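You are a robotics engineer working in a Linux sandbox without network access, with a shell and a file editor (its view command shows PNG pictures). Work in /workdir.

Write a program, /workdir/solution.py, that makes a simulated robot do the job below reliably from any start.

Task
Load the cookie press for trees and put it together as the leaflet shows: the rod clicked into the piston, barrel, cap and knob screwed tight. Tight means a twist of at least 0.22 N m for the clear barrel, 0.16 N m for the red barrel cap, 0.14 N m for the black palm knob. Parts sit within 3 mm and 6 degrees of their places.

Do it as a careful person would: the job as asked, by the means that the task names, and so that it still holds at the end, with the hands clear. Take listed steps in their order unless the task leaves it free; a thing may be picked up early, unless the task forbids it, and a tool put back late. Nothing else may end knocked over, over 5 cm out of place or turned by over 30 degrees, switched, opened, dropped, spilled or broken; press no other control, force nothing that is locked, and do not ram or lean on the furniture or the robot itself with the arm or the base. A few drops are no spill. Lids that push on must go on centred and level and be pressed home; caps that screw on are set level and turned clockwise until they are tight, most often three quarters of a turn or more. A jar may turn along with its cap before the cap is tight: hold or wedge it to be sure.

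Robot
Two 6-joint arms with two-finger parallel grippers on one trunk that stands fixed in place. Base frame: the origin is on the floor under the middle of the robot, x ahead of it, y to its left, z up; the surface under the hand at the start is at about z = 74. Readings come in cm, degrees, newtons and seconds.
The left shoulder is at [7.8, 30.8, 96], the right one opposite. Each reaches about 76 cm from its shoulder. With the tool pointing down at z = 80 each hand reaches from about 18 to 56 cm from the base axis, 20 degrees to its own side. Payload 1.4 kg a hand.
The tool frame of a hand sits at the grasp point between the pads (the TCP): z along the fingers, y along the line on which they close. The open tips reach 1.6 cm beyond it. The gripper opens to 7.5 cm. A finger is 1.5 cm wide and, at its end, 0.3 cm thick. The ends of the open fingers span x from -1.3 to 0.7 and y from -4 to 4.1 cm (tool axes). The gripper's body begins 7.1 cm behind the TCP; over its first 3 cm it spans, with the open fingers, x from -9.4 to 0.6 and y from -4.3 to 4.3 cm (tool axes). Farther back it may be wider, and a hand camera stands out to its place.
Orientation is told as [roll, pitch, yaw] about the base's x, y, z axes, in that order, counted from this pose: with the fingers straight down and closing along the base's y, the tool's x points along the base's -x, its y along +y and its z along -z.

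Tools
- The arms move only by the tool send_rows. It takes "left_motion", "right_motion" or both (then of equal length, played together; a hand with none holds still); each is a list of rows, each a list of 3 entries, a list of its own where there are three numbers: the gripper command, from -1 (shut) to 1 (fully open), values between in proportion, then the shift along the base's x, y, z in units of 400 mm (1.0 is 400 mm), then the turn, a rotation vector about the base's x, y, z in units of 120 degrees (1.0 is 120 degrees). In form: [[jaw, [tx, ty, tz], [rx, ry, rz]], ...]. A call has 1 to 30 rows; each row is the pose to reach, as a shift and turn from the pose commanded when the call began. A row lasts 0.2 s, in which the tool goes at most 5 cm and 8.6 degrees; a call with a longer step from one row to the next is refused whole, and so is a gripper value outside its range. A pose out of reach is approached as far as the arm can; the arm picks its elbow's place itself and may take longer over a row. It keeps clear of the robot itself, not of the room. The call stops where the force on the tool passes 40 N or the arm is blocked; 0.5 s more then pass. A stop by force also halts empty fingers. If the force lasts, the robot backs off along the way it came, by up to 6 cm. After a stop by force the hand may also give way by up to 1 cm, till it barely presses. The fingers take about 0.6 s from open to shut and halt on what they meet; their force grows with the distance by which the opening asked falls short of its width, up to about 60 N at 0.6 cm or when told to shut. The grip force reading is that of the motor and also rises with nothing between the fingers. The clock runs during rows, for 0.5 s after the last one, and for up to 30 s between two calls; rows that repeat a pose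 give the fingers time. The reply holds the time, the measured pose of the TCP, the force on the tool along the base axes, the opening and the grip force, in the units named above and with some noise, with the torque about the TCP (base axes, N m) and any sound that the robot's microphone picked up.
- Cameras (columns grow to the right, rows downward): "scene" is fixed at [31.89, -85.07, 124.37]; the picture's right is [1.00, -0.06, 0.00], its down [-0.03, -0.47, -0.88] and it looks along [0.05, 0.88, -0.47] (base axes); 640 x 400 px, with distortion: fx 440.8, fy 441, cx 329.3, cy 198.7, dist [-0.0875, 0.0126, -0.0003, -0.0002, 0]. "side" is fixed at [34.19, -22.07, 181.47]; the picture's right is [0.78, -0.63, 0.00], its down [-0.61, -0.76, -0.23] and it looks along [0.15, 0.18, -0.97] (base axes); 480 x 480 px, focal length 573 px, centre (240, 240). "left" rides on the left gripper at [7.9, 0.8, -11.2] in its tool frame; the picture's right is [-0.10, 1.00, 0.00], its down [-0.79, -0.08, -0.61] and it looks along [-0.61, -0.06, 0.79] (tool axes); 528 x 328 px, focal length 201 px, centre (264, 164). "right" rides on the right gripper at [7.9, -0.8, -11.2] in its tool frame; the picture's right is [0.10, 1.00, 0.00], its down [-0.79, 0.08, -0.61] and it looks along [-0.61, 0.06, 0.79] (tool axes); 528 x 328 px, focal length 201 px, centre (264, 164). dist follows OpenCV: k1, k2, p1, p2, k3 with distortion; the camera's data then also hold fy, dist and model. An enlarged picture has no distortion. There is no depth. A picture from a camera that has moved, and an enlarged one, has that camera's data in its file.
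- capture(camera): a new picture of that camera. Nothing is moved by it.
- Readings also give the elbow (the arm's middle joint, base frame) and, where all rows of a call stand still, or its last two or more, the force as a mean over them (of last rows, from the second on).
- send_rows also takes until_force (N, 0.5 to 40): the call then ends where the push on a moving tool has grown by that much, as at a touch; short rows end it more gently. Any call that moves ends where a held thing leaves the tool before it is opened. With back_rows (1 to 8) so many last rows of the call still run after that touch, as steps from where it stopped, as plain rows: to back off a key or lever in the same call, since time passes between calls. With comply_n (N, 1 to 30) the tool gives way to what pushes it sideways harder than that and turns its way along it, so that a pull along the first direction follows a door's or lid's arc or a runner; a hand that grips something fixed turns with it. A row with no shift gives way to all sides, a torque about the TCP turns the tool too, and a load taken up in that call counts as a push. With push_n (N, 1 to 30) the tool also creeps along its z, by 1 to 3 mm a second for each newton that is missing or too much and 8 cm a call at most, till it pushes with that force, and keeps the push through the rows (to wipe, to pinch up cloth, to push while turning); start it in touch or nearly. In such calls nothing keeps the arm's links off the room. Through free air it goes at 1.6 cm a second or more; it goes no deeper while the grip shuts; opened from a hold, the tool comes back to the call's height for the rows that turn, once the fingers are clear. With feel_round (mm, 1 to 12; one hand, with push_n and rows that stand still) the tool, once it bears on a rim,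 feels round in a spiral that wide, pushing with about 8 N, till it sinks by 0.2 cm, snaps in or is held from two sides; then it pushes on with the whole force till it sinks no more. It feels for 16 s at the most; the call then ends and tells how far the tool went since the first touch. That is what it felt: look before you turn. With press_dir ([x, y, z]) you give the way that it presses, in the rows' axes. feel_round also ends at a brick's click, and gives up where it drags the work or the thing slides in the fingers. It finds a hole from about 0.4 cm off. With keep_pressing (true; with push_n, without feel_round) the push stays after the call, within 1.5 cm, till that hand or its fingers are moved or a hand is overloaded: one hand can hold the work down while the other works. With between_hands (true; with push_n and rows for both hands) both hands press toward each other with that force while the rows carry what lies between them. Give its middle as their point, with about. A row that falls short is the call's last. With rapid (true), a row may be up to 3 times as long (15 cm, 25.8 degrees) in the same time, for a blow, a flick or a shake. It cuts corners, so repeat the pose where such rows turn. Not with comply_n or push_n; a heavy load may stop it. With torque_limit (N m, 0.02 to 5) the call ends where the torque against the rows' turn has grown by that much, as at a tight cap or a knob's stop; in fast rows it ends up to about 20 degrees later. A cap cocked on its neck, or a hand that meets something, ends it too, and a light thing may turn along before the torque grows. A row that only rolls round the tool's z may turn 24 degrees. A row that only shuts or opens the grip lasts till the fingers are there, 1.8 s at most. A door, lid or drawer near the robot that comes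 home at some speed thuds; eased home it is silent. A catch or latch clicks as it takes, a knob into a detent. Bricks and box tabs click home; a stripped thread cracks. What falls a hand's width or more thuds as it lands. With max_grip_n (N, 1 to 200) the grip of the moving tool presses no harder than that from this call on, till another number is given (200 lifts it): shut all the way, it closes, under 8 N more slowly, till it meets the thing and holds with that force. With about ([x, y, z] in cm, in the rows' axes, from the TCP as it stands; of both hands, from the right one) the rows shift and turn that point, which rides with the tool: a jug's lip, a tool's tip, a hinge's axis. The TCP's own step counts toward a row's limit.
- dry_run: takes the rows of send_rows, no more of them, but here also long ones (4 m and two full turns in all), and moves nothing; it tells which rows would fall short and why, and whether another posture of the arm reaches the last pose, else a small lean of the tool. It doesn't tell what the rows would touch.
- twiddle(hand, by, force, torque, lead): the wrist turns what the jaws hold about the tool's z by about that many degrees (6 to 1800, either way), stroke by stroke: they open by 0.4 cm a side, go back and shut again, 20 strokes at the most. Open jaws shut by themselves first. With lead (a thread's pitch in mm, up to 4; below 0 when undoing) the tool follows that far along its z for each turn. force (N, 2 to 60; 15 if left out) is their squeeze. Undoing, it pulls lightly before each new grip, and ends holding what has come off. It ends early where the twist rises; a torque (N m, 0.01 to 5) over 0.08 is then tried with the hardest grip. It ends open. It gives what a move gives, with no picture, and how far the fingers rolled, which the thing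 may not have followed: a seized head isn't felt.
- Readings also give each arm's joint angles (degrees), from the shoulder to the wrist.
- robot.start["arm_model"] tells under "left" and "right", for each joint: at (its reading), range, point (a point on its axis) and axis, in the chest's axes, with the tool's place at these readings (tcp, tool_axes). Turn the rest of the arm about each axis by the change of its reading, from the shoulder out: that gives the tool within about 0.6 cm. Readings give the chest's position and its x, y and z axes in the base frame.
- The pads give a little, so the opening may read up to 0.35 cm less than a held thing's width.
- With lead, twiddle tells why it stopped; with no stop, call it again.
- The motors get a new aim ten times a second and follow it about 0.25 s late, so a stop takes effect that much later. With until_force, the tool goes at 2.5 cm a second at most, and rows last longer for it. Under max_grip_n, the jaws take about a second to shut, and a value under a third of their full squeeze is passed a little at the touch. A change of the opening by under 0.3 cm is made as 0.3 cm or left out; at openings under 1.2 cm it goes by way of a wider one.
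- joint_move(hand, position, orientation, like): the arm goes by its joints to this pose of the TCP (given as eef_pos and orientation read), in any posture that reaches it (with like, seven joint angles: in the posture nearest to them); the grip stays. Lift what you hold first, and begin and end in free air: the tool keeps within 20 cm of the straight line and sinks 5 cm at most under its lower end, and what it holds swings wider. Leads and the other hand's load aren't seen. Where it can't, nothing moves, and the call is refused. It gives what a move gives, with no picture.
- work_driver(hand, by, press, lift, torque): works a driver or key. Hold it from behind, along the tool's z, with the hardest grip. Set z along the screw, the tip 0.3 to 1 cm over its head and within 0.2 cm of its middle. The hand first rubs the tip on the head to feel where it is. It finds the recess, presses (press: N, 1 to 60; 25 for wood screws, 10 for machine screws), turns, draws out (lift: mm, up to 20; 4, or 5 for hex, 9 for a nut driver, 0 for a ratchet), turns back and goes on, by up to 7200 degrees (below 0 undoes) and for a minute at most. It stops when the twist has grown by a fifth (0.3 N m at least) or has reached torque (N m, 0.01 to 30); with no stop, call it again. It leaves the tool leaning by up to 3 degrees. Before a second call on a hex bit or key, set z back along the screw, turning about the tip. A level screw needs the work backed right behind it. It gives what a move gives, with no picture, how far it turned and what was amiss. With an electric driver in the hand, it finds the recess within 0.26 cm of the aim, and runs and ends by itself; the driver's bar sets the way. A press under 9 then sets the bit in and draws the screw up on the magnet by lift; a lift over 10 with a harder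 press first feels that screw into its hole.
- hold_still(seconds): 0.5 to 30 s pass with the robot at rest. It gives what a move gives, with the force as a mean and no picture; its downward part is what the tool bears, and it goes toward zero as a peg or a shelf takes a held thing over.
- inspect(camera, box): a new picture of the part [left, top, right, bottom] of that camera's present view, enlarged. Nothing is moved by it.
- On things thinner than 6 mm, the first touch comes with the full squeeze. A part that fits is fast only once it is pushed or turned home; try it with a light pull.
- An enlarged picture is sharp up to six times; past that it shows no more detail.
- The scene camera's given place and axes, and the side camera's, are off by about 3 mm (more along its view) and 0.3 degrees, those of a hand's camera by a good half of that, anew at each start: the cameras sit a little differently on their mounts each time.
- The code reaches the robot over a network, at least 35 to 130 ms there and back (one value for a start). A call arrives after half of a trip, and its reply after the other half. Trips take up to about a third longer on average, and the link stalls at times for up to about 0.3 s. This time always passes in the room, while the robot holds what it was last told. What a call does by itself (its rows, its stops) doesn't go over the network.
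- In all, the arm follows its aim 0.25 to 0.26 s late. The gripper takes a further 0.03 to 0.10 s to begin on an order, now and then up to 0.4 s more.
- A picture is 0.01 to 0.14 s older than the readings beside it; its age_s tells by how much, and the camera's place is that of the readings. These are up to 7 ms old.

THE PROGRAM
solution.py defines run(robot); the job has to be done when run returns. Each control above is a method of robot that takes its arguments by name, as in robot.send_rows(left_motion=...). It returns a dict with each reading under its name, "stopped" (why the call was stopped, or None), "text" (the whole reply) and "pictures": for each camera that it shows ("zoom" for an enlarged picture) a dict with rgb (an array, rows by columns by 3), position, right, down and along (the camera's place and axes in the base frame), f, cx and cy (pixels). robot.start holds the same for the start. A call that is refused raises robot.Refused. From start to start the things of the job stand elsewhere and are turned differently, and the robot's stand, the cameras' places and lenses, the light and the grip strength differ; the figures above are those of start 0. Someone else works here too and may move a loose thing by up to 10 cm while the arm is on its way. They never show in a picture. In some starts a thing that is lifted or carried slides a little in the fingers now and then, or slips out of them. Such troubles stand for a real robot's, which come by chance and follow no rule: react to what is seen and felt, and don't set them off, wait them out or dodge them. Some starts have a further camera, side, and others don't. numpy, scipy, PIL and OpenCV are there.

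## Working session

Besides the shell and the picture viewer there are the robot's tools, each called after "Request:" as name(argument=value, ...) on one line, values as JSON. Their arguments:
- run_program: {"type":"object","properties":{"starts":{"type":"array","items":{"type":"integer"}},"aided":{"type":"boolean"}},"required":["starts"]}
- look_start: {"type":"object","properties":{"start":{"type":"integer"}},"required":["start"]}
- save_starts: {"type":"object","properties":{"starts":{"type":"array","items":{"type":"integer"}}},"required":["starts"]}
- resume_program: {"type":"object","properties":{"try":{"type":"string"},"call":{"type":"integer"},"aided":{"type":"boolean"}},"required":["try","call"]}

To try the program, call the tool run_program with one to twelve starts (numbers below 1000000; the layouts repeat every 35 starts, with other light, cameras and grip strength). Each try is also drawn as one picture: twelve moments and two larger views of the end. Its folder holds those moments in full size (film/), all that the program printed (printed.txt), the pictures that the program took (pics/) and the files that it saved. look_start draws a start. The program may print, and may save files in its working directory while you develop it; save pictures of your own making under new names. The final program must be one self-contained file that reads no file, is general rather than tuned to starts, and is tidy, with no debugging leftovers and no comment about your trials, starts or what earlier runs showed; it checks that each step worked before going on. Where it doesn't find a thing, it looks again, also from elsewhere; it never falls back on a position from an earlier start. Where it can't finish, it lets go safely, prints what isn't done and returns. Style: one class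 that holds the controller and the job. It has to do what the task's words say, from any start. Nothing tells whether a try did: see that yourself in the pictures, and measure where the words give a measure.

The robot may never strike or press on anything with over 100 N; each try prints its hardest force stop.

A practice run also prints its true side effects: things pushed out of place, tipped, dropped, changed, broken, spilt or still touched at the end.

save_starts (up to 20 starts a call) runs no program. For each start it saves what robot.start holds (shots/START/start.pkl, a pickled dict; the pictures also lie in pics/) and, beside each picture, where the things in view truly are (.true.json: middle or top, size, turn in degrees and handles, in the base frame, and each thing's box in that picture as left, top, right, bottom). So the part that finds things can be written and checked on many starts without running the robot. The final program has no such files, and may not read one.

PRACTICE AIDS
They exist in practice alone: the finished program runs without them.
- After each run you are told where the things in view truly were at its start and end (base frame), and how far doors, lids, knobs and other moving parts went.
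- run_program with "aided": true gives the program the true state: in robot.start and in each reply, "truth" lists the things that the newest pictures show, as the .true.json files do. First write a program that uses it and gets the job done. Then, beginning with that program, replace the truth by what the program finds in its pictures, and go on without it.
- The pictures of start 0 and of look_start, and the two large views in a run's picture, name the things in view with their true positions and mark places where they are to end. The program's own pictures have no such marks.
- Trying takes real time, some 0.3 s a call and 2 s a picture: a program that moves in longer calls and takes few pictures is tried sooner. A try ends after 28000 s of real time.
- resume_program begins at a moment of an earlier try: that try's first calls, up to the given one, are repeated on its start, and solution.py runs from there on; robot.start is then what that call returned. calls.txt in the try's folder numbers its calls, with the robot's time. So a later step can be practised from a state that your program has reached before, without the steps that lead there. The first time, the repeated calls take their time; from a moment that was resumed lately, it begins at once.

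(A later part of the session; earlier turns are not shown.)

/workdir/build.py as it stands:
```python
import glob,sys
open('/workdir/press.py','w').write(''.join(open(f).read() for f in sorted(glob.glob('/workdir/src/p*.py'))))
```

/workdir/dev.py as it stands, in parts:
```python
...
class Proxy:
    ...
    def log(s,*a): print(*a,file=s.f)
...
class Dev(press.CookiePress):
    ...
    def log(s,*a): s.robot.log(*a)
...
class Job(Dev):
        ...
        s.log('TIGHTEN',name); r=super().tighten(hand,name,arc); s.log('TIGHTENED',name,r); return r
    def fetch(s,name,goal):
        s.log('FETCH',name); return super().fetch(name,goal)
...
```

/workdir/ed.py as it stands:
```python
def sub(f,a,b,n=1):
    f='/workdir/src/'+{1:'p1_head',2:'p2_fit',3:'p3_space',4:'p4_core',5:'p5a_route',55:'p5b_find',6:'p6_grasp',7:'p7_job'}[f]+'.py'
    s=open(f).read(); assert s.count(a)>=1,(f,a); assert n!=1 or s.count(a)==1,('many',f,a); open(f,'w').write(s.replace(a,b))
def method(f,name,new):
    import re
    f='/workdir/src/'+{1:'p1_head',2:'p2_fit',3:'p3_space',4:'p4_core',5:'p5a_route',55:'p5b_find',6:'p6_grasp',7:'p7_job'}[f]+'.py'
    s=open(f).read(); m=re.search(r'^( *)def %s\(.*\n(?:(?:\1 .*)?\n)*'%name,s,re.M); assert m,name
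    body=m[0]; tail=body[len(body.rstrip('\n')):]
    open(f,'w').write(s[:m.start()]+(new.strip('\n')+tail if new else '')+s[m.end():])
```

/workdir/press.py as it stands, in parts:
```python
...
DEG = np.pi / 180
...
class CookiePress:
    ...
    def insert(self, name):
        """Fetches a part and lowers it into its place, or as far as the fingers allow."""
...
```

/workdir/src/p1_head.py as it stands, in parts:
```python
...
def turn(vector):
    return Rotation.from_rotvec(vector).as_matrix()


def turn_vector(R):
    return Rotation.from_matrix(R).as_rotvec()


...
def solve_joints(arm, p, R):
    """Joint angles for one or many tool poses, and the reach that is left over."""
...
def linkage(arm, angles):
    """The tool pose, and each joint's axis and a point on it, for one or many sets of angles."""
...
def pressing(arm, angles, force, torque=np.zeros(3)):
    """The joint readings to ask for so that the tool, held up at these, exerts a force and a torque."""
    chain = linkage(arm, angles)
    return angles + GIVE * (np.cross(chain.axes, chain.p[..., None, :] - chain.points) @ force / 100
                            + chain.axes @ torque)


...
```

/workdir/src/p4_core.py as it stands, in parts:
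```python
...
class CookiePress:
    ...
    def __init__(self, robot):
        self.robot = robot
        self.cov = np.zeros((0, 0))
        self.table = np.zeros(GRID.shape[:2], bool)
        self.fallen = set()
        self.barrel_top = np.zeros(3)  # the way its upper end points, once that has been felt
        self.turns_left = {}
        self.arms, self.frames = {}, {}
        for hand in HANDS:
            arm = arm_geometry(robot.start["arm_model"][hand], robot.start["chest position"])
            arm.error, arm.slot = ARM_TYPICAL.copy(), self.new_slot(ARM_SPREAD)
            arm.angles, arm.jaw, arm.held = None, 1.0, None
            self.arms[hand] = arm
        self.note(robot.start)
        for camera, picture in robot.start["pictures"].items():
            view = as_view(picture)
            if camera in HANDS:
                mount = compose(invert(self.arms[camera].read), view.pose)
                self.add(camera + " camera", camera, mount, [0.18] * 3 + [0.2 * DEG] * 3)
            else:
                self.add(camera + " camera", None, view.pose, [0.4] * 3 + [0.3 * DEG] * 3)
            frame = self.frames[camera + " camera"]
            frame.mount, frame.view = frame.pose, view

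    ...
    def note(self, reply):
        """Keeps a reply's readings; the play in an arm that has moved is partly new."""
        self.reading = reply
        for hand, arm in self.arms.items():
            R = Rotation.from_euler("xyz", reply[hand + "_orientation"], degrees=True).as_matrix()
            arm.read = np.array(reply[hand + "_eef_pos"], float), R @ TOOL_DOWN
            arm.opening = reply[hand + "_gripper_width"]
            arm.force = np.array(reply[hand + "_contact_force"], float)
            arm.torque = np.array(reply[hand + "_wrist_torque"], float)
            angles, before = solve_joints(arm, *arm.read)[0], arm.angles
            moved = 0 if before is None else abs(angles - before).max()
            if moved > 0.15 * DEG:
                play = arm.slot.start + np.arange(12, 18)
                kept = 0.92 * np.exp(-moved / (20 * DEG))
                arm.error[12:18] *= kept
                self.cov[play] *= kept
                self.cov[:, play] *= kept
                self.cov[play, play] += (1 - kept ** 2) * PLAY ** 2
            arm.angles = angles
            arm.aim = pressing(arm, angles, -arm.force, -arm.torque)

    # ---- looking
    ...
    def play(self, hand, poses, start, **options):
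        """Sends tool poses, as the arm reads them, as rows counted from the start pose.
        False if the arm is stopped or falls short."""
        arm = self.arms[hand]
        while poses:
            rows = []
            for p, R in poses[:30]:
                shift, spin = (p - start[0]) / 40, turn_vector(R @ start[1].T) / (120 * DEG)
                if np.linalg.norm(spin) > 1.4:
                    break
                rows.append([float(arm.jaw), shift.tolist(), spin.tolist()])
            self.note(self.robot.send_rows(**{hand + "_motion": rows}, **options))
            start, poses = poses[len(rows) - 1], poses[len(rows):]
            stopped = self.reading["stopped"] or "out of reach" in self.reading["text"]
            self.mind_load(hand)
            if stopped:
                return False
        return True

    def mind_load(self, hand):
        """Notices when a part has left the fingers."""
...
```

```bash
cd /workdir && n=$(grep -n "STEP 2" runs/029_start7/log.txt | cut -d: -f1); ./lg runs/029_start7 1 230 | awk '/STEP 2/{f=1} f{print} /TROUBLE/{if(f)exit}' | tail -42
```

```text
#53 t61 send l n14 j0.87 d[10.02 37.04  3.17]  p [39.54, 35.11, 83.18] F [0.7, -0.4, 1.2] T [0.0, -0.01, 0.01] w 6.97 g 0.2  
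  @54 left  piston sup 0.91 sur 0 m1.0 sh1.0 piston c[56.31 14.86 75.1 ] tilt 0.1 true [55.9, 14.6, 75.1] tilt 0 yaw 139.0
  @54 left  heart sup 0.90 sur 1 m1.0 sh1.0 heart c[39.48 27.82 76.35] tilt 0.5 true [39.0, 27.5, 76.3] tilt 0 yaw -90.0
  @54 left  disc sup 0.89 sur 11 m1.0 sh1.0 disc c[39.82 35.8  76.31] tilt 0.0 true [39.4, 35.6, 76.3] tilt 0 yaw -88.0
  @54 left  coaster sup 0.84 sur 1 m1.0 sh1.0 coaster c[54.41 40.26 74.38] tilt 0.1 true [54.0, 40.0, 74.3] tilt 0 yaw -90.0
  @54 left  dough sup 0.90 sur 1 m1.0 sh0.9 dough c[66.87 17.84 77.78] tilt 0.1 true [66.4, 17.6, 77.8] tilt 0 yaw 92.0
  @54 left  star sup 0.88 sur 0 m1.0 sh0.7 star c[39.46 44.8  76.33] tilt 0.4 true [39.0, 44.5, 76.3] tilt 0 yaw -90.0
  @55 left  disc sup 0.72 sur 0 m1.0 sh1.0 disc c[39.83 35.85 76.31] tilt 0.0 true [39.4, 35.6, 76.3] tilt 0 yaw -88.0
  @56 scene disc sup 0.86 sur 5 m1.0 sh1.0 disc c[39.8  35.86 76.32] tilt 0.1 true [39.4, 35.6, 76.3] tilt 0 yaw -88.0
#57 t64 send l n4 j0.87 d[-0.14  0.24 -4.35]  p [39.42, 35.17, 78.87] F [-4.0, -0.3, 0.7] T [-0.01, -0.06, -0.05] w 6.97 g 0.1  
  @58 left  disc sup 0.83 sur 0 m1.0 sh1.0 disc c[39.79 35.86 76.32] tilt 0.1 true [39.4, 35.6, 76.3] tilt 0 yaw -88.0
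#59 t65 send l n4 j0.87 d[-0.04  0.11 -1.25]  p [39.38, 35.37, 77.54] F [-0.5, 0.3, 0.5] T [0.0, -0.03, -0.01] w 6.97 g 0.1  
#60 t66 send l n2 j0.87 d[ 0.01 -0.08  0.1 ]  p [39.17, 35.31, 77.4] F [2.0, 0.4, 0.1] T [0.01, 0.03, 0.0] w 6.97 g 0.0  
#61 t67 send l n2 j0.87 d[ 0.23 -0.02  0.24]  p [39.3, 35.35, 77.57] F [-0.3, 0.1, -0.2] T [-0.02, -0.02, 0.0] w 6.97 g 0.1  
#62 t68 send l n2 j0.87 d[ 0.1  -0.06  0.07]  p [39.4, 35.23, 77.61] F [2.0, 0.8, 0.2] T [-0.04, 0.01, -0.06] w 6.97 g 0.0  
#63 t70 send l n2 j-1.00 d[0. 0. 0.] {'max_grip_n': 20} p [39.51, 35.29, 77.79] F [-0.9, 1.1, -1.2] T [0.02, 0.01, 0.0] w 4.98 g 15.9  
#64 t72 send l n5 j-1.00 d[0.02 0.   5.  ]  p [39.42, 35.2, 82.48] F [1.0, 0.0, -1.4] T [0.02, 0.01, 0.05] w 4.98 g 16.2  
  @65 left  disc sup 0.87 sur 0 m1.0 sh0.7 disc c[39.68 35.76 81.01] tilt 0.5 true [39.3, 35.5, 81.0] tilt 0 yaw -89.0
#66 t76 send l n17 j-1.00 d[ -9.57 -38.2   -1.6 ]  p [30.06, -2.97, 81.4] F [0.4, -0.7, 0.7] T [0.04, 0.01, 0.04] w 4.98 g 16.1  
  @67 left  disc sup 0.90 sur 0 m1.0 sh0.7 disc c[30.11 -3.32 79.79] tilt 0.7 true [29.6, -3.7, 79.7] tilt 1 yaw -163.0
  @68 left  ring sup 0.61 sur 3 m1.0 sh0.5 ring c[29.9  -3.5  75.33] tilt 0.3 true [29.5, -4.0, 75.3] tilt 0 yaw -175.0
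  @69 scene disc sup 0.84 sur 4 m1.0 sh0.4 disc c[30.09 -3.28 79.6 ] tilt 0.8 true [29.6, -3.7, 79.7] tilt 1 yaw -163.0
#70 t78 send l n3 j-1.00 d[-0.2  -0.26 -1.9 ]  p [29.9, -3.14, 79.27] F [-4.2, 4.0, 0.5] T [-0.01, 0.0, -0.01] w 4.98 g 16.1  
  @71 left  disc sup 0.88 sur 0 m1.0 sh0.7 disc c[29.91 -3.44 77.49] tilt 0.7 true [29.5, -3.8, 77.5] tilt 1 yaw -163.0
  @72 left  ring sup 0.57 sur 2 m1.0 sh0.4 ring c[29.84 -3.54 75.33] tilt 0.4 true [29.5, -4.0, 75.3] tilt 0 yaw -175.0
  @73 left  disc sup 0.88 sur 0 m1.0 sh0.7 disc c[29.94 -3.44 77.47] tilt 0.7 true [29.5, -3.8, 77.5] tilt 1 yaw -163.0
  @74 left  ring sup 0.58 sur 1 m1.0 sh0.4 ring c[29.84 -3.54 75.33] tilt 0.4 true [29.5, -4.0, 75.3] tilt 0 yaw -175.0
#75 t80 send l n2 j-1.00 d[-0.09 -0.09 -0.26]  p [29.72, -3.23, 78.74] F [-0.8, -0.4, -0.7] T [0.0, -0.03, -0.01] w 4.98 g 16.8  
#76 t81 send l n2 j-1.00 d[0.09 0.06 0.28]  p [29.86, -3.17, 78.93] F [3.3, -4.1, -1.6] T [0.07, 0.02, -0.02] w 4.98 g 15.8  
#77 t82 send l n2 j-1.00 d[-0.05  0.   -0.26]  p [29.79, -3.18, 78.99] F [-1.4, 2.1, 0.0] T [-0.05, -0.01, -0.01] w 4.98 g 16.4  
#78 t83 send l n2 j-1.00 d[ 0.02  0.01 -0.33]  p [29.79, -3.2, 78.58] F [-0.1, -1.0, 0.1] T [-0.04, 0.04, 0.02] w 4.98 g 16.4  
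#79 t84 send l n2 j-1.00 d[ 0.   -0.83  0.06]  p [29.78, -3.98, 78.65] F [1.0, -0.7, -0.1] T [0.0, 0.02, 0.0] w 4.98 g 16.5  
#80 t86 send l n2 j-1.00 d[ 0.71 -0.64  0.01]  p [30.35, -4.51, 78.57] F [-3.0, 3.5, 0.3] T [0.0, -0.02, -0.02] w 4.98 g 16.1  
#81 t87 send l n4 j-1.00 d[-2.49  3.05 -0.6 ]  p [28.42, -2.14, 78.59] F [0.4, -1.1, 2.0] T [-0.02, -0.01, 0.02] w 4.98 g 16.2  
#82 t89 send l n2 j0.54 d[0. 0. 0.]  p [28.23, -1.99, 78.38] F [-0.3, 0.1, -0.7] T [-0.02, -0.01, 0.03] w 5.77 g 0.2  
#83 t90 send l n3 j0.54 d[0.   0.01 2.26]  p [27.9, -1.57, 80.06] F [3.3, -4.3, -1.9] T [-0.04, -0.05, -0.01] w 5.77 g 0.1  
  @84 left  ring sup 0.13 sur 6 m1.0 sh0.6 REJECT ring c[29.84 -3.54 75.33] tilt 0.4 true [29.5, -2.6, 75.3] tilt 0 yaw -172.0
  @85 left  ring sup 0.45 sur 7 m1.0 sh0.6 REJECT ring c[29.84 -3.54 75.33] tilt 0.4 true [29.5, -2.6, 75.3] tilt 0 yaw -172.0
  @86 scene ring sup 0.65 sur 5 m1.0 sh0.7 ring c[29.86 -2.48 75.4 ] tilt 0.1 true [29.5, -2.6, 75.3] tilt 0 yaw -172.0
  @87 left  disc sup 0.24 sur 4 m0.8 sh0.4 REJECT disc c[29.86 -2.48 75.45] tilt 0.1 true [27.9, -2.2, 76.7] tilt 0 yaw -162.0
FORGET disc confirm_seat
TROUBLE the disc does not sit in its place | confirm_seat:1603 < drop_in:1596
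```

```bash
cd /workdir && cat a3.py; echo ----; ls runs/026_start5 | head -30; ls -a . | grep -i git
```

```text
import re,sys,numpy as np
np.set_printoptions(precision=2,suppress=True)
aim={};last={}
for l in open(sys.argv[1]+'/log.txt'):
    m=re.match(r'#(\d+) t(\d+) send (\w) n(\d+) j(\S+) d\[([^]]*)\].* p \[([^]]*)\] F \[([^]]*)\].* g \S+ (.*)',l)
    if not m: continue
    h=m[3]; d=np.array(m[6].split(),float); p=np.array(m[7].split(','),float)
    if h not in aim: aim[h]=p-d; last[h]=np.zeros(3)
    aim[h]=aim[h]+d
    if 'stopped' in m[9] or 'short' in m[9]: print('  STOP',l[:260].strip()); aim[h]=p.copy()
    e=aim[h]-p; F=np.array(m[8].split(','),float)
    if np.linalg.norm(F)<3.5:
        if np.linalg.norm(e-last[h])>float(sys.argv[2]): print(m[1],h,'n',m[4],'d',d,'aim-p',e,'was',last[h],m[9][:60])
        last[h]=e
----
calls.txt
ck_0.pkl
ck_1.pkl
ck_10.pkl
ck_2.pkl
ck_3.pkl
ck_4.pkl
ck_5.pkl
ck_6.pkl
ck_7.pkl
ck_8.pkl
ck_9.pkl
film
film.png
log.txt
ov
pics
printed.txt
solution.py
```

```bash
cd /workdir && python a3.py runs/026_start5 0.45 | head -40; ./lg runs/026_start5 1 200 | awk '/STEP 2/{f=1} f{print} /STEP 3/{if(f)exit}' | grep -v "^  @" | tail -12
```

```text
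31 r n 6 d [8.69 2.43 6.25] aim-p [0.17 0.11 0.36] was [-0.11  0.   -0.06]  
33 r n 6 d [ -9.63 -14.22   0.07] aim-p [-0.17  0.09  0.02] was [0.17 0.11 0.36]  
43 r n 4 d [-0.01 -0.02  4.98] aim-p [0.11 0.24 0.4 ] was [-0.06 -0.06  0.06]  
73 l n 2 d [ 0.09  0.17 -0.45] aim-p [-0.03  0.26 -0.29] was [-0.01  0.06  0.25]  
78 l n 2 d [-0.2  0.1  0. ] aim-p [-0.04 -0.03  0.27] was [ 0.01  0.07 -0.17]  
186 l n 3 d [ 0.02  0.06 -0.47] aim-p [-0.03  0.11 -0.64] was [ 0.   -0.02  0.22]  
190 l n 3 d [ 0.03 -0.48  1.73] aim-p [-0.04  0.07 -0.01] was [-0.09  0.22 -1.  ]  
191 l n 3 d [-0.07  0.85 -2.  ] aim-p [-0.2   0.86 -1.85] was [-0.04  0.07 -0.01]  
195 l n 3 d [ 0.09 -0.66  1.68] aim-p [-0.05  0.08  0.03] was [-0.2   0.86 -1.85]  
205 l n 4 d [-0.02  0.11 -3.74] aim-p [-0.21  0.05 -0.29] was [-0.03 -0.01  0.43]  
231 l n 2 d [-0.07 -0.16  0.25] aim-p [-0.13 -0.12  0.48] was [-0.13 -0.03 -0.05]  
254 l n 2 d [ 0.31 -0.19  0.14] aim-p [-0.07  0.2  -0.2 ] was [-0.04 -0.02  0.26]  
274 l n 2 d [0. 0. 0.] aim-p [-0.19  0.16 -0.47] was [-0.02  0.15  0.02]  
275 l n 4 d [-0.01  0.03  4.91] aim-p [-0.06 -0.03  0.49] was [-0.19  0.16 -0.47]  
281 l n 14 d [-1.78 43.8  17.07] aim-p [-0.39  0.17 -0.06] was [-0.06 -0.03  0.49]  
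291 r n 5 d [ 0.03 -0.08  5.01] aim-p [-0.03  0.23  0.74] was [-0.13  0.12  0.04]  
293 r n 9 d [  1.91 -13.1    9.47] aim-p [-0.16  0.01  0.33] was [-0.03  0.23  0.74]  
347 r n 9 d [23.57 -9.67 -0.74] aim-p [-0.02  0.07 -0.37] was [0.02 0.08 0.27]  
355 r n 5 d [ 0.01 -0.03  5.  ] aim-p [ 0.24 -0.04  0.81] was [-0.07  0.01 -0.21]  
357 r n 12 d [-23.18   9.62   9.47] aim-p [0.09 0.15 0.25] was [ 0.24 -0.04  0.81]  
387 r n 5 d [ 0.01 -0.01  5.  ] aim-p [0.13 0.06 0.51] was [-0.06  0.01 -0.08]  
448 r n 23 d [-0.23  0.64 -0.66] aim-p [0.03 0.15 0.22] was [-0.1  -0.14 -0.1 ]  
467 r n 2 d [0. 0. 0.] aim-p [-0.2   0.02 -0.32] was [-0.04  0.12  0.24]  
474 r n 2 d [0. 0. 0.] aim-p [-0.    0.14  1.51] was [-0.2   0.02 -0.32]  
475 r n 15 d [ 20.78  -2.39 -14.79] aim-p [-0.08  0.13  0.99] was [-0.    0.14  1.51]  
484 r n 5 d [ 0.02 -0.04  5.  ] aim-p [0.22 0.19 1.72] was [0.08 0.14 1.28]  
489 r n 3 d [-0.34 -0.02 -1.91] aim-p [-0.08  0.1   1.32] was [0.22 0.19 1.72]  
538 r n 4 d [ 0.04 -0.05  4.15] aim-p [0.1  0.03 0.94] was [-0.01  0.06  0.34]  
582 r n 2 d [0. 0. 0.] aim-p [0.14 0.11 0.49] was [0.1  0.01 0.99]  
584 r n 23 d [ 0.72 -0.25  0.65] aim-p [ 0.11 -0.03  1.09] was [0.14 0.11 0.49]  
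592 r n 2 d [0. 0. 0.] aim-p [-0.03 -0.04  0.62] was [ 0.12 -0.    1.13]  
594 r n 23 d [ 0.46 -0.37  0.96] aim-p [ 0.2  -0.09  1.04] was [-0.03 -0.04  0.62]  
613 r n 2 d [0. 0. 0.] aim-p [-0.09 -0.08  0.56] was [-0.05  0.04  1.12]  
615 r n 23 d [ 0.52 -0.44  0.79] aim-p [0.07 0.02 0.98] was [-0.09 -0.08  0.56]  
644 r n 23 d [ 0.7  -0.13  0.76] aim-p [0.06 0.01 1.02] was [0.09 0.15 0.54]  
652 r n 2 d [0. 0. 0.] aim-p [0.11 0.17 0.62] was [0.01 0.05 1.12]  
654 r n 24 d [ 0.77 -0.15  0.89] aim-p [0.13 0.09 1.1 ] was [0.11 0.17 0.62]  
661 r n 2 d [0. 0. 0.] aim-p [0.03 0.21 0.65] was [0.1  0.01 1.11]  
675 r n 2 d [0. 0. 0.] aim-p [-0.05  0.17  0.38] was [0.03 0.02 1.05]  
676 r n 4 d [ 0.06 -0.06  4.51] aim-p [0.06 0.04 0.94] was [-0.05  0.17  0.38]  
#74 t79 send l n2 j-1.00 d[ 0.14 -0.08 -0.02]  p [27.92, -6.32, 78.81] F [-1.1, 1.7, 0.4] T [0.02, -0.02, 0.0] w 4.93 g 16.9  
#75 t80 send l n2 j-1.00 d[ 0.04 -0.2   0.12]  p [27.95, -6.58, 78.83] F [-4.0, 6.4, 0.4] T [0.0, 0.0, -0.03] w 4.93 g 16.8  
#78 t81 send l n2 j-1.00 d[-0.2  0.1  0. ]  p [27.81, -6.32, 78.49] F [0.5, -0.9, 0.9] T [0.04, 0.01, 0.02] w 4.93 g 16.0  
#79 t82 send l n2 j-1.00 d[ 0.13 -0.21  0.37]  p [27.82, -6.4, 78.69] F [-0.1, 0.5, -1.1] T [0.02, 0.0, 0.04] w 4.93 g 16.3  
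#80 t83 send l n2 j-1.00 d[ 0.12 -0.13  0.17]  p [28.0, -6.63, 79.01] F [0.4, 0.3, -0.2] T [-0.04, -0.01, -0.02] w 4.93 g 16.4  
#81 t84 send l n2 j-1.00 d[-0.06  0.1  -0.15]  p [28.01, -6.54, 79.0] F [0.0, 0.9, 0.9] T [-0.01, 0.02, -0.02] w 4.93 g 16.6  
#82 t85 send l n2 j-1.00 d[-0.07  0.   -0.14]  p [27.97, -6.62, 78.97] F [3.7, -4.8, -1.1] T [0.08, 0.0, 0.05] w 4.93 g 16.6  
#83 t86 send l n2 j-1.00 d[-0.03  0.08 -0.11]  p [27.95, -6.54, 78.96] F [-1.0, 1.1, 0.2] T [-0.01, -0.03, 0.03] w 4.93 g 16.4  
#84 t87 send l n2 j0.53 d[0. 0. 0.]  p [27.92, -6.5, 78.86] F [-0.5, -1.2, -0.4] T [-0.02, 0.01, 0.0] w 5.74 g 0.0  
#85 t88 send l n3 j0.53 d[-0.    0.01  1.81]  p [27.9, -6.38, 80.37] F [0.7, -1.1, -0.8] T [-0.02, -0.02, -0.01] w 5.74 g 0.1  
CHECKPOINT 3 call 87
STEP 3 screw the barrel tight t88 wall 3
```

```bash
cd /workdir && grep -E "^#(46[0-9]|47[0-9]|48[0-4]) " runs/026_start5/log.txt | cut -c1-200; grep -E "^#(18[3-9]|19[0-6]) " runs/026_start5/log.txt | cut -c1-200
```

```text
#460 t620 send r n5 j-1.00 d[-0.96  1.56 -4.26]  p [25.52, -6.59, 85.79] F [-1.1, -2.2, 18.9] T [0.07, -0.07, -0.01] w 5.88 g 54.9  
#461 t621 send r n3 j-1.00 d[-0.52  0.59 -1.74]  p [25.52, -6.61, 85.7] F [-0.3, 1.0, 27.8] T [-0.18, 0.03, -0.02] w 5.88 g 55.3  
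#462 t622 send r n2 j-1.00 d[-0.19  0.11 -0.65]  p [25.44, -6.77, 85.57] F [0.1, 1.3, 31.5] T [-0.29, -0.01, -0.04] w 5.88 g 54.8  
#463 t623 send r n4 j-1.00 d[ 1.22  0.33 -0.24]  p [25.65, -6.71, 85.47] F [0.3, -0.5, 32.9] T [-0.26, 0.23, 0.4] w 5.88 g 55.0  
#464 t625 send r n4 j-1.00 d[ 1.02  0.22 -0.27]  p [25.81, -6.7, 85.56] F [-0.4, 0.7, 32.9] T [-0.18, 0.05, 0.34] w 5.88 g 55.0  
#465 t626 send r n4 j-1.00 d[ 0.98  0.09 -0.1 ]  p [25.9, -6.98, 85.51] F [2.2, 1.5, 32.0] T [-0.19, 0.44, 0.4] w 5.88 g 54.6  
#466 t628 send r n5 j-1.00 d[-1.23 -3.1   6.47]  p [25.91, -7.14, 86.05] F [1.8, 2.1, 3.3] T [-0.11, 0.1, 0.05] w 5.88 g 54.8  
#467 t629 send r n2 j1.00 d[0. 0. 0.]  p [26.09, -6.92, 85.91] F [1.0, 1.5, 1.0] T [-0.06, 0.02, 0.07] w 7.48 g 0.1  
#468 t631 send r n8 j1.00 d[ 0.11 -0.2  12.64]  p [26.01, -7.27, 96.7] F [-3.1, -3.5, -1.0] T [0.02, -0.05, -0.01] w 7.48 g 0.1  
#474 t634 send r n2 j0.09 d[0. 0. 0.]  p [26.0, -7.24, 96.72] F [0.8, 0.0, -0.3] T [0.0, 0.0, 0.02] w 4.06 g 0.0  
#475 t637 send r n15 j0.09 d[ 20.78  -2.39 -14.79]  p [46.86, -9.62, 82.45] F [-1.6, 0.1, 0.4] T [-0.01, 0.03, -0.03] w 4.06 g 0.0  
#479 t640 send r n4 j0.09 d[-0.16 -0.14 -4.39]  p [46.65, -9.66, 78.08] F [0.0, 0.9, 0.5] T [0.02, 0.05, -0.01] w 4.06 g 0.1  
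#481 t641 send r n4 j0.09 d[ 0.    0.01 -1.25]  p [46.5, -9.73, 76.67] F [-1.3, 0.2, 0.2] T [-0.01, 0.04, -0.01] w 4.06 g 0.1  
#482 t642 send r n2 j0.09 d[0.18 0.07 0.17]  p [46.71, -9.57, 76.72] F [0.7, -0.2, -0.4] T [-0.01, 0.01, 0.01] w 4.06 g 0.1  
#483 t644 send r n2 j-1.00 d[0. 0. 0.] {'max_grip_n': 20} p [46.72, -9.69, 76.69] F [0.0, -0.9, -0.3] T [-0.04, -0.01, 0.01] w 2.13 g 16.0  
#484 t646 send r n5 j-1.00 d[ 0.02 -0.04  5.  ]  p [46.6, -9.78, 81.25] F [1.1, 0.8, -1.8] T [0.03, -0.01, 0.01] w 2.13 g 16.4  
#185 t229 send l n4 j-1.00 d[ 0.05  0.01 -0.93]  p [27.47, -7.59, 83.87] F [4.6, -1.7, 1.3] T [0.05, -0.09, -0.03] w 5.1 g 33.0  
#186 t230 send l n3 j-1.00 d[ 0.02  0.06 -0.47]  p [27.6, -7.51, 83.8] F [-0.4, 0.5, 2.2] T [0.07, -0.04, -0.02] w 5.1 g 32.5  
#187 t231 send l n3 j-1.00 d[-0.11 -0.02 -0.41]  p [27.55, -7.64, 83.75] F [0.3, 0.1, 2.5] T [0.02, -0.06, 0.02] w 5.1 g 32.9  
#188 t233 send l n3 j-1.00 d[-0.07  0.11 -0.37]  p [27.51, -7.69, 83.71] F [-2.5, 2.7, 3.3] T [-0.01, -0.02, 0.03] w 5.1 g 33.1  
#189 t234 send l n3 j-1.00 d[-0.03  0.16 -0.33]  p [27.51, -7.71, 83.69] F [-1.4, 2.1, 4.4] T [-0.02, -0.03, -0.03] w 5.1 g 33.0  
#190 t235 send l n3 j-1.00 d[ 0.03 -0.48  1.73]  p [27.43, -7.7, 83.79] F [0.3, 0.1, 0.5] T [-0.02, 0.01, 0.0] w 5.1 g 32.9  
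#191 t236 send l n3 j-1.00 d[-0.07  0.85 -2.  ]  p [27.52, -7.64, 83.63] F [-0.3, 0.9, 3.2] T [-0.19, 0.02, 0.02] w 5.1 g 32.9  
#192 t239 send l n9 j-1.00 d[0. 0. 0.]  p [27.51, -7.73, 83.7] F [4.1, -1.1, 2.5] T [-0.07, -0.08, 0.01] w 5.1 g 33.0  
#193 t243 send l n20 j-1.00 d[0. 0. 0.]  p [27.53, -7.61, 83.63] F [-2.7, 1.9, 4.5] T [-0.12, -0.07, -0.01] w 5.1 g 32.9  
#194 t250 send l n29 j-1.00 d[0. 0. 0.]  p [27.53, -7.52, 83.37] F [2.9, -2.2, 1.8] T [0.07, 0.06, 0.01] w 5.1 g 33.3  
#195 t251 send l n3 j-1.00 d[ 0.09 -0.66  1.68]  p [27.46, -7.52, 83.43] F [-0.7, 0.9, 0.7] T [0.03, -0.03, -0.03] w 5.1 g 33.2  
#196 t252 send l n2 j-1.00 d[ 0.01 -0.02 -0.07]  p [27.5, -7.5, 83.43] F [1.3, -0.1, 0.3] T [0.02, 0.01, -0.02] w 5.1 g 33.3  
```

```bash
cd /workdir && cat ed.py && cat > /tmp/e1.py <<'EOF'
import sys; sys.path.insert(0,'/workdir')
from ed import *
sub(4,"""            arm.aim = pressing(arm, angles, -arm.force, -arm.torque)
""","")
sub(4,"""        self.note(robot.start)
""","""        self.note(robot.start)
        for arm in self.arms.values():
            arm.aim = arm.angles
""")
sub(4,"""            stopped = self.reading["stopped"] or "out of reach" in self.reading["text"]
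""","""            stopped = self.reading["stopped"] or "out of reach" in self.reading["text"]
            told, (_, shift, spin) = linkage(arm, arm.aim), np.array(rows[-1], object)
            arm.aim = arm.angles if stopped else solve_joints(
                arm, told.p + 40 * np.array(shift), turn(120 * DEG * np.array(spin)) @ told.R)[0]
""")
EOF
python /tmp/e1.py; grep -n "def play" -A22 src/p4_core.py
```

```text
def sub(f,a,b,n=1):
    f='/workdir/src/'+{1:'p1_head',2:'p2_fit',3:'p3_space',4:'p4_core',5:'p5a_route',55:'p5b_find',6:'p6_grasp',7:'p7_job'}[f]+'.py'
    s=open(f).read(); assert s.count(a)>=1,(f,a); assert n!=1 or s.count(a)==1,('many',f,a); open(f,'w').write(s.replace(a,b))
def method(f,name,new):
    import re
    f='/workdir/src/'+{1:'p1_head',2:'p2_fit',3:'p3_space',4:'p4_core',5:'p5a_route',55:'p5b_find',6:'p6_grasp',7:'p7_job'}[f]+'.py'
    s=open(f).read(); m=re.search(r'^( *)def %s\(.*\n(?:(?:\1 .*)?\n)*'%name,s,re.M); assert m,name
    body=m[0]; tail=body[len(body.rstrip('\n')):]
    open(f,'w').write(s[:m.start()]+(new.strip('\n')+tail if new else '')+s[m.end():])
210:    def play(self, hand, poses, start, **options):
211-        """Sends tool poses, as the arm reads them, as rows counted from the start pose.
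212-        False if the arm is stopped or falls short."""
213-        arm = self.arms[hand]
214-        while poses:
215-            rows = []
216-            for p, R in poses[:30]:
217-                shift, spin = (p - start[0]) / 40, turn_vector(R @ start[1].T) / (120 * DEG)
218-                if np.linalg.norm(spin) > 1.4:
219-                    break
220-                rows.append([float(arm.jaw), shift.tolist(), spin.tolist()])
221-            self.note(self.robot.send_rows(**{hand + "_motion": rows}, **options))
222-            start, poses = poses[len(rows) - 1], poses[len(rows):]
223-            stopped = self.reading["stopped"] or "out of reach" in self.reading["text"]
224-            told, (_, shift, spin) = linkage(arm, arm.aim), np.array(rows[-1], object)
225-            arm.aim = arm.angles if stopped else solve_joints(
226-                arm, told.p + 40 * np.array(shift), turn(120 * DEG * np.array(spin)) @ told.R)[0]
227-            self.mind_load(hand)
228-            if stopped:
229-                return False
230-        return True
231-
232-    def mind_load(self, hand):
```

```bash
cd /workdir && cat > /tmp/e1.py <<'EOF'
import sys; sys.path.insert(0,'/workdir')
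from ed import *
method(4,'play','''
    def play(self, hand, poses, start, **options):
        """Sends tool poses, as the arm reads them, as rows counted from the start pose, and keeps
        account of where the arm is told to be. False if it is stopped or falls short."""
        arm = self.arms[hand]
        while poses:
            rows = []
            for p, R in poses[:30]:
                shift, spin = (p - start[0]) / 40, turn_vector(R @ start[1].T) / (120 * DEG)
                if np.linalg.norm(spin) > 1.4:
                    break
                rows.append([float(arm.jaw), shift.tolist(), spin.tolist()])
            self.note(self.robot.send_rows(**{hand + "_motion": rows}, **options))
            stopped = self.reading["stopped"] or "out of reach" in self.reading["text"]
            end, told = poses[len(rows) - 1], linkage(arm, arm.aim)
            told = told.p + end[0] - start[0], end[1] @ start[1].T @ told.R
            arm.aim = arm.angles if stopped else solve_joints(arm, *told)[0]
            start, poses = end, poses[len(rows):]
            self.mind_load(hand)
            if stopped:
                return False
        return True
''')
EOF
python /tmp/e1.py; python build.py
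python - <<'EOF'
import re
s=open('/workdir/dev.py').read()
if 'def play' not in s:
    s=s.replace("    def fetch(s,name,goal):","""    def play(s,hand,poses,start,**o):
        r=super().play(hand,poses,start,**o); a=s.arms[hand]; e=linkage(a,a.aim).p-a.read[0]
        if not r: s.log('SHORT',[l for l in s.reading['text'].split('\\n') if not l.startswith(('left','right','chest','time_s','truth'))][:3])
        if np.linalg.norm(e)>1.3+np.linalg.norm(a.force)/3: s.log('STALE',hand,e,a.force)
        return r
    def fetch(s,name,goal):""")
    open('/workdir/dev.py','w').write(s)
EOF
sed -i 's/TROUBLE|CRASH|END|FORGET|REFUSED/TROUBLE|CRASH|END|FORGET|REFUSED|SHORT|STALE/' ev; cat solution.py
```

```text
import sys; sys.path.insert(0,'/workdir')
from dev import *
def run(robot):
    Job(robot).main()
```

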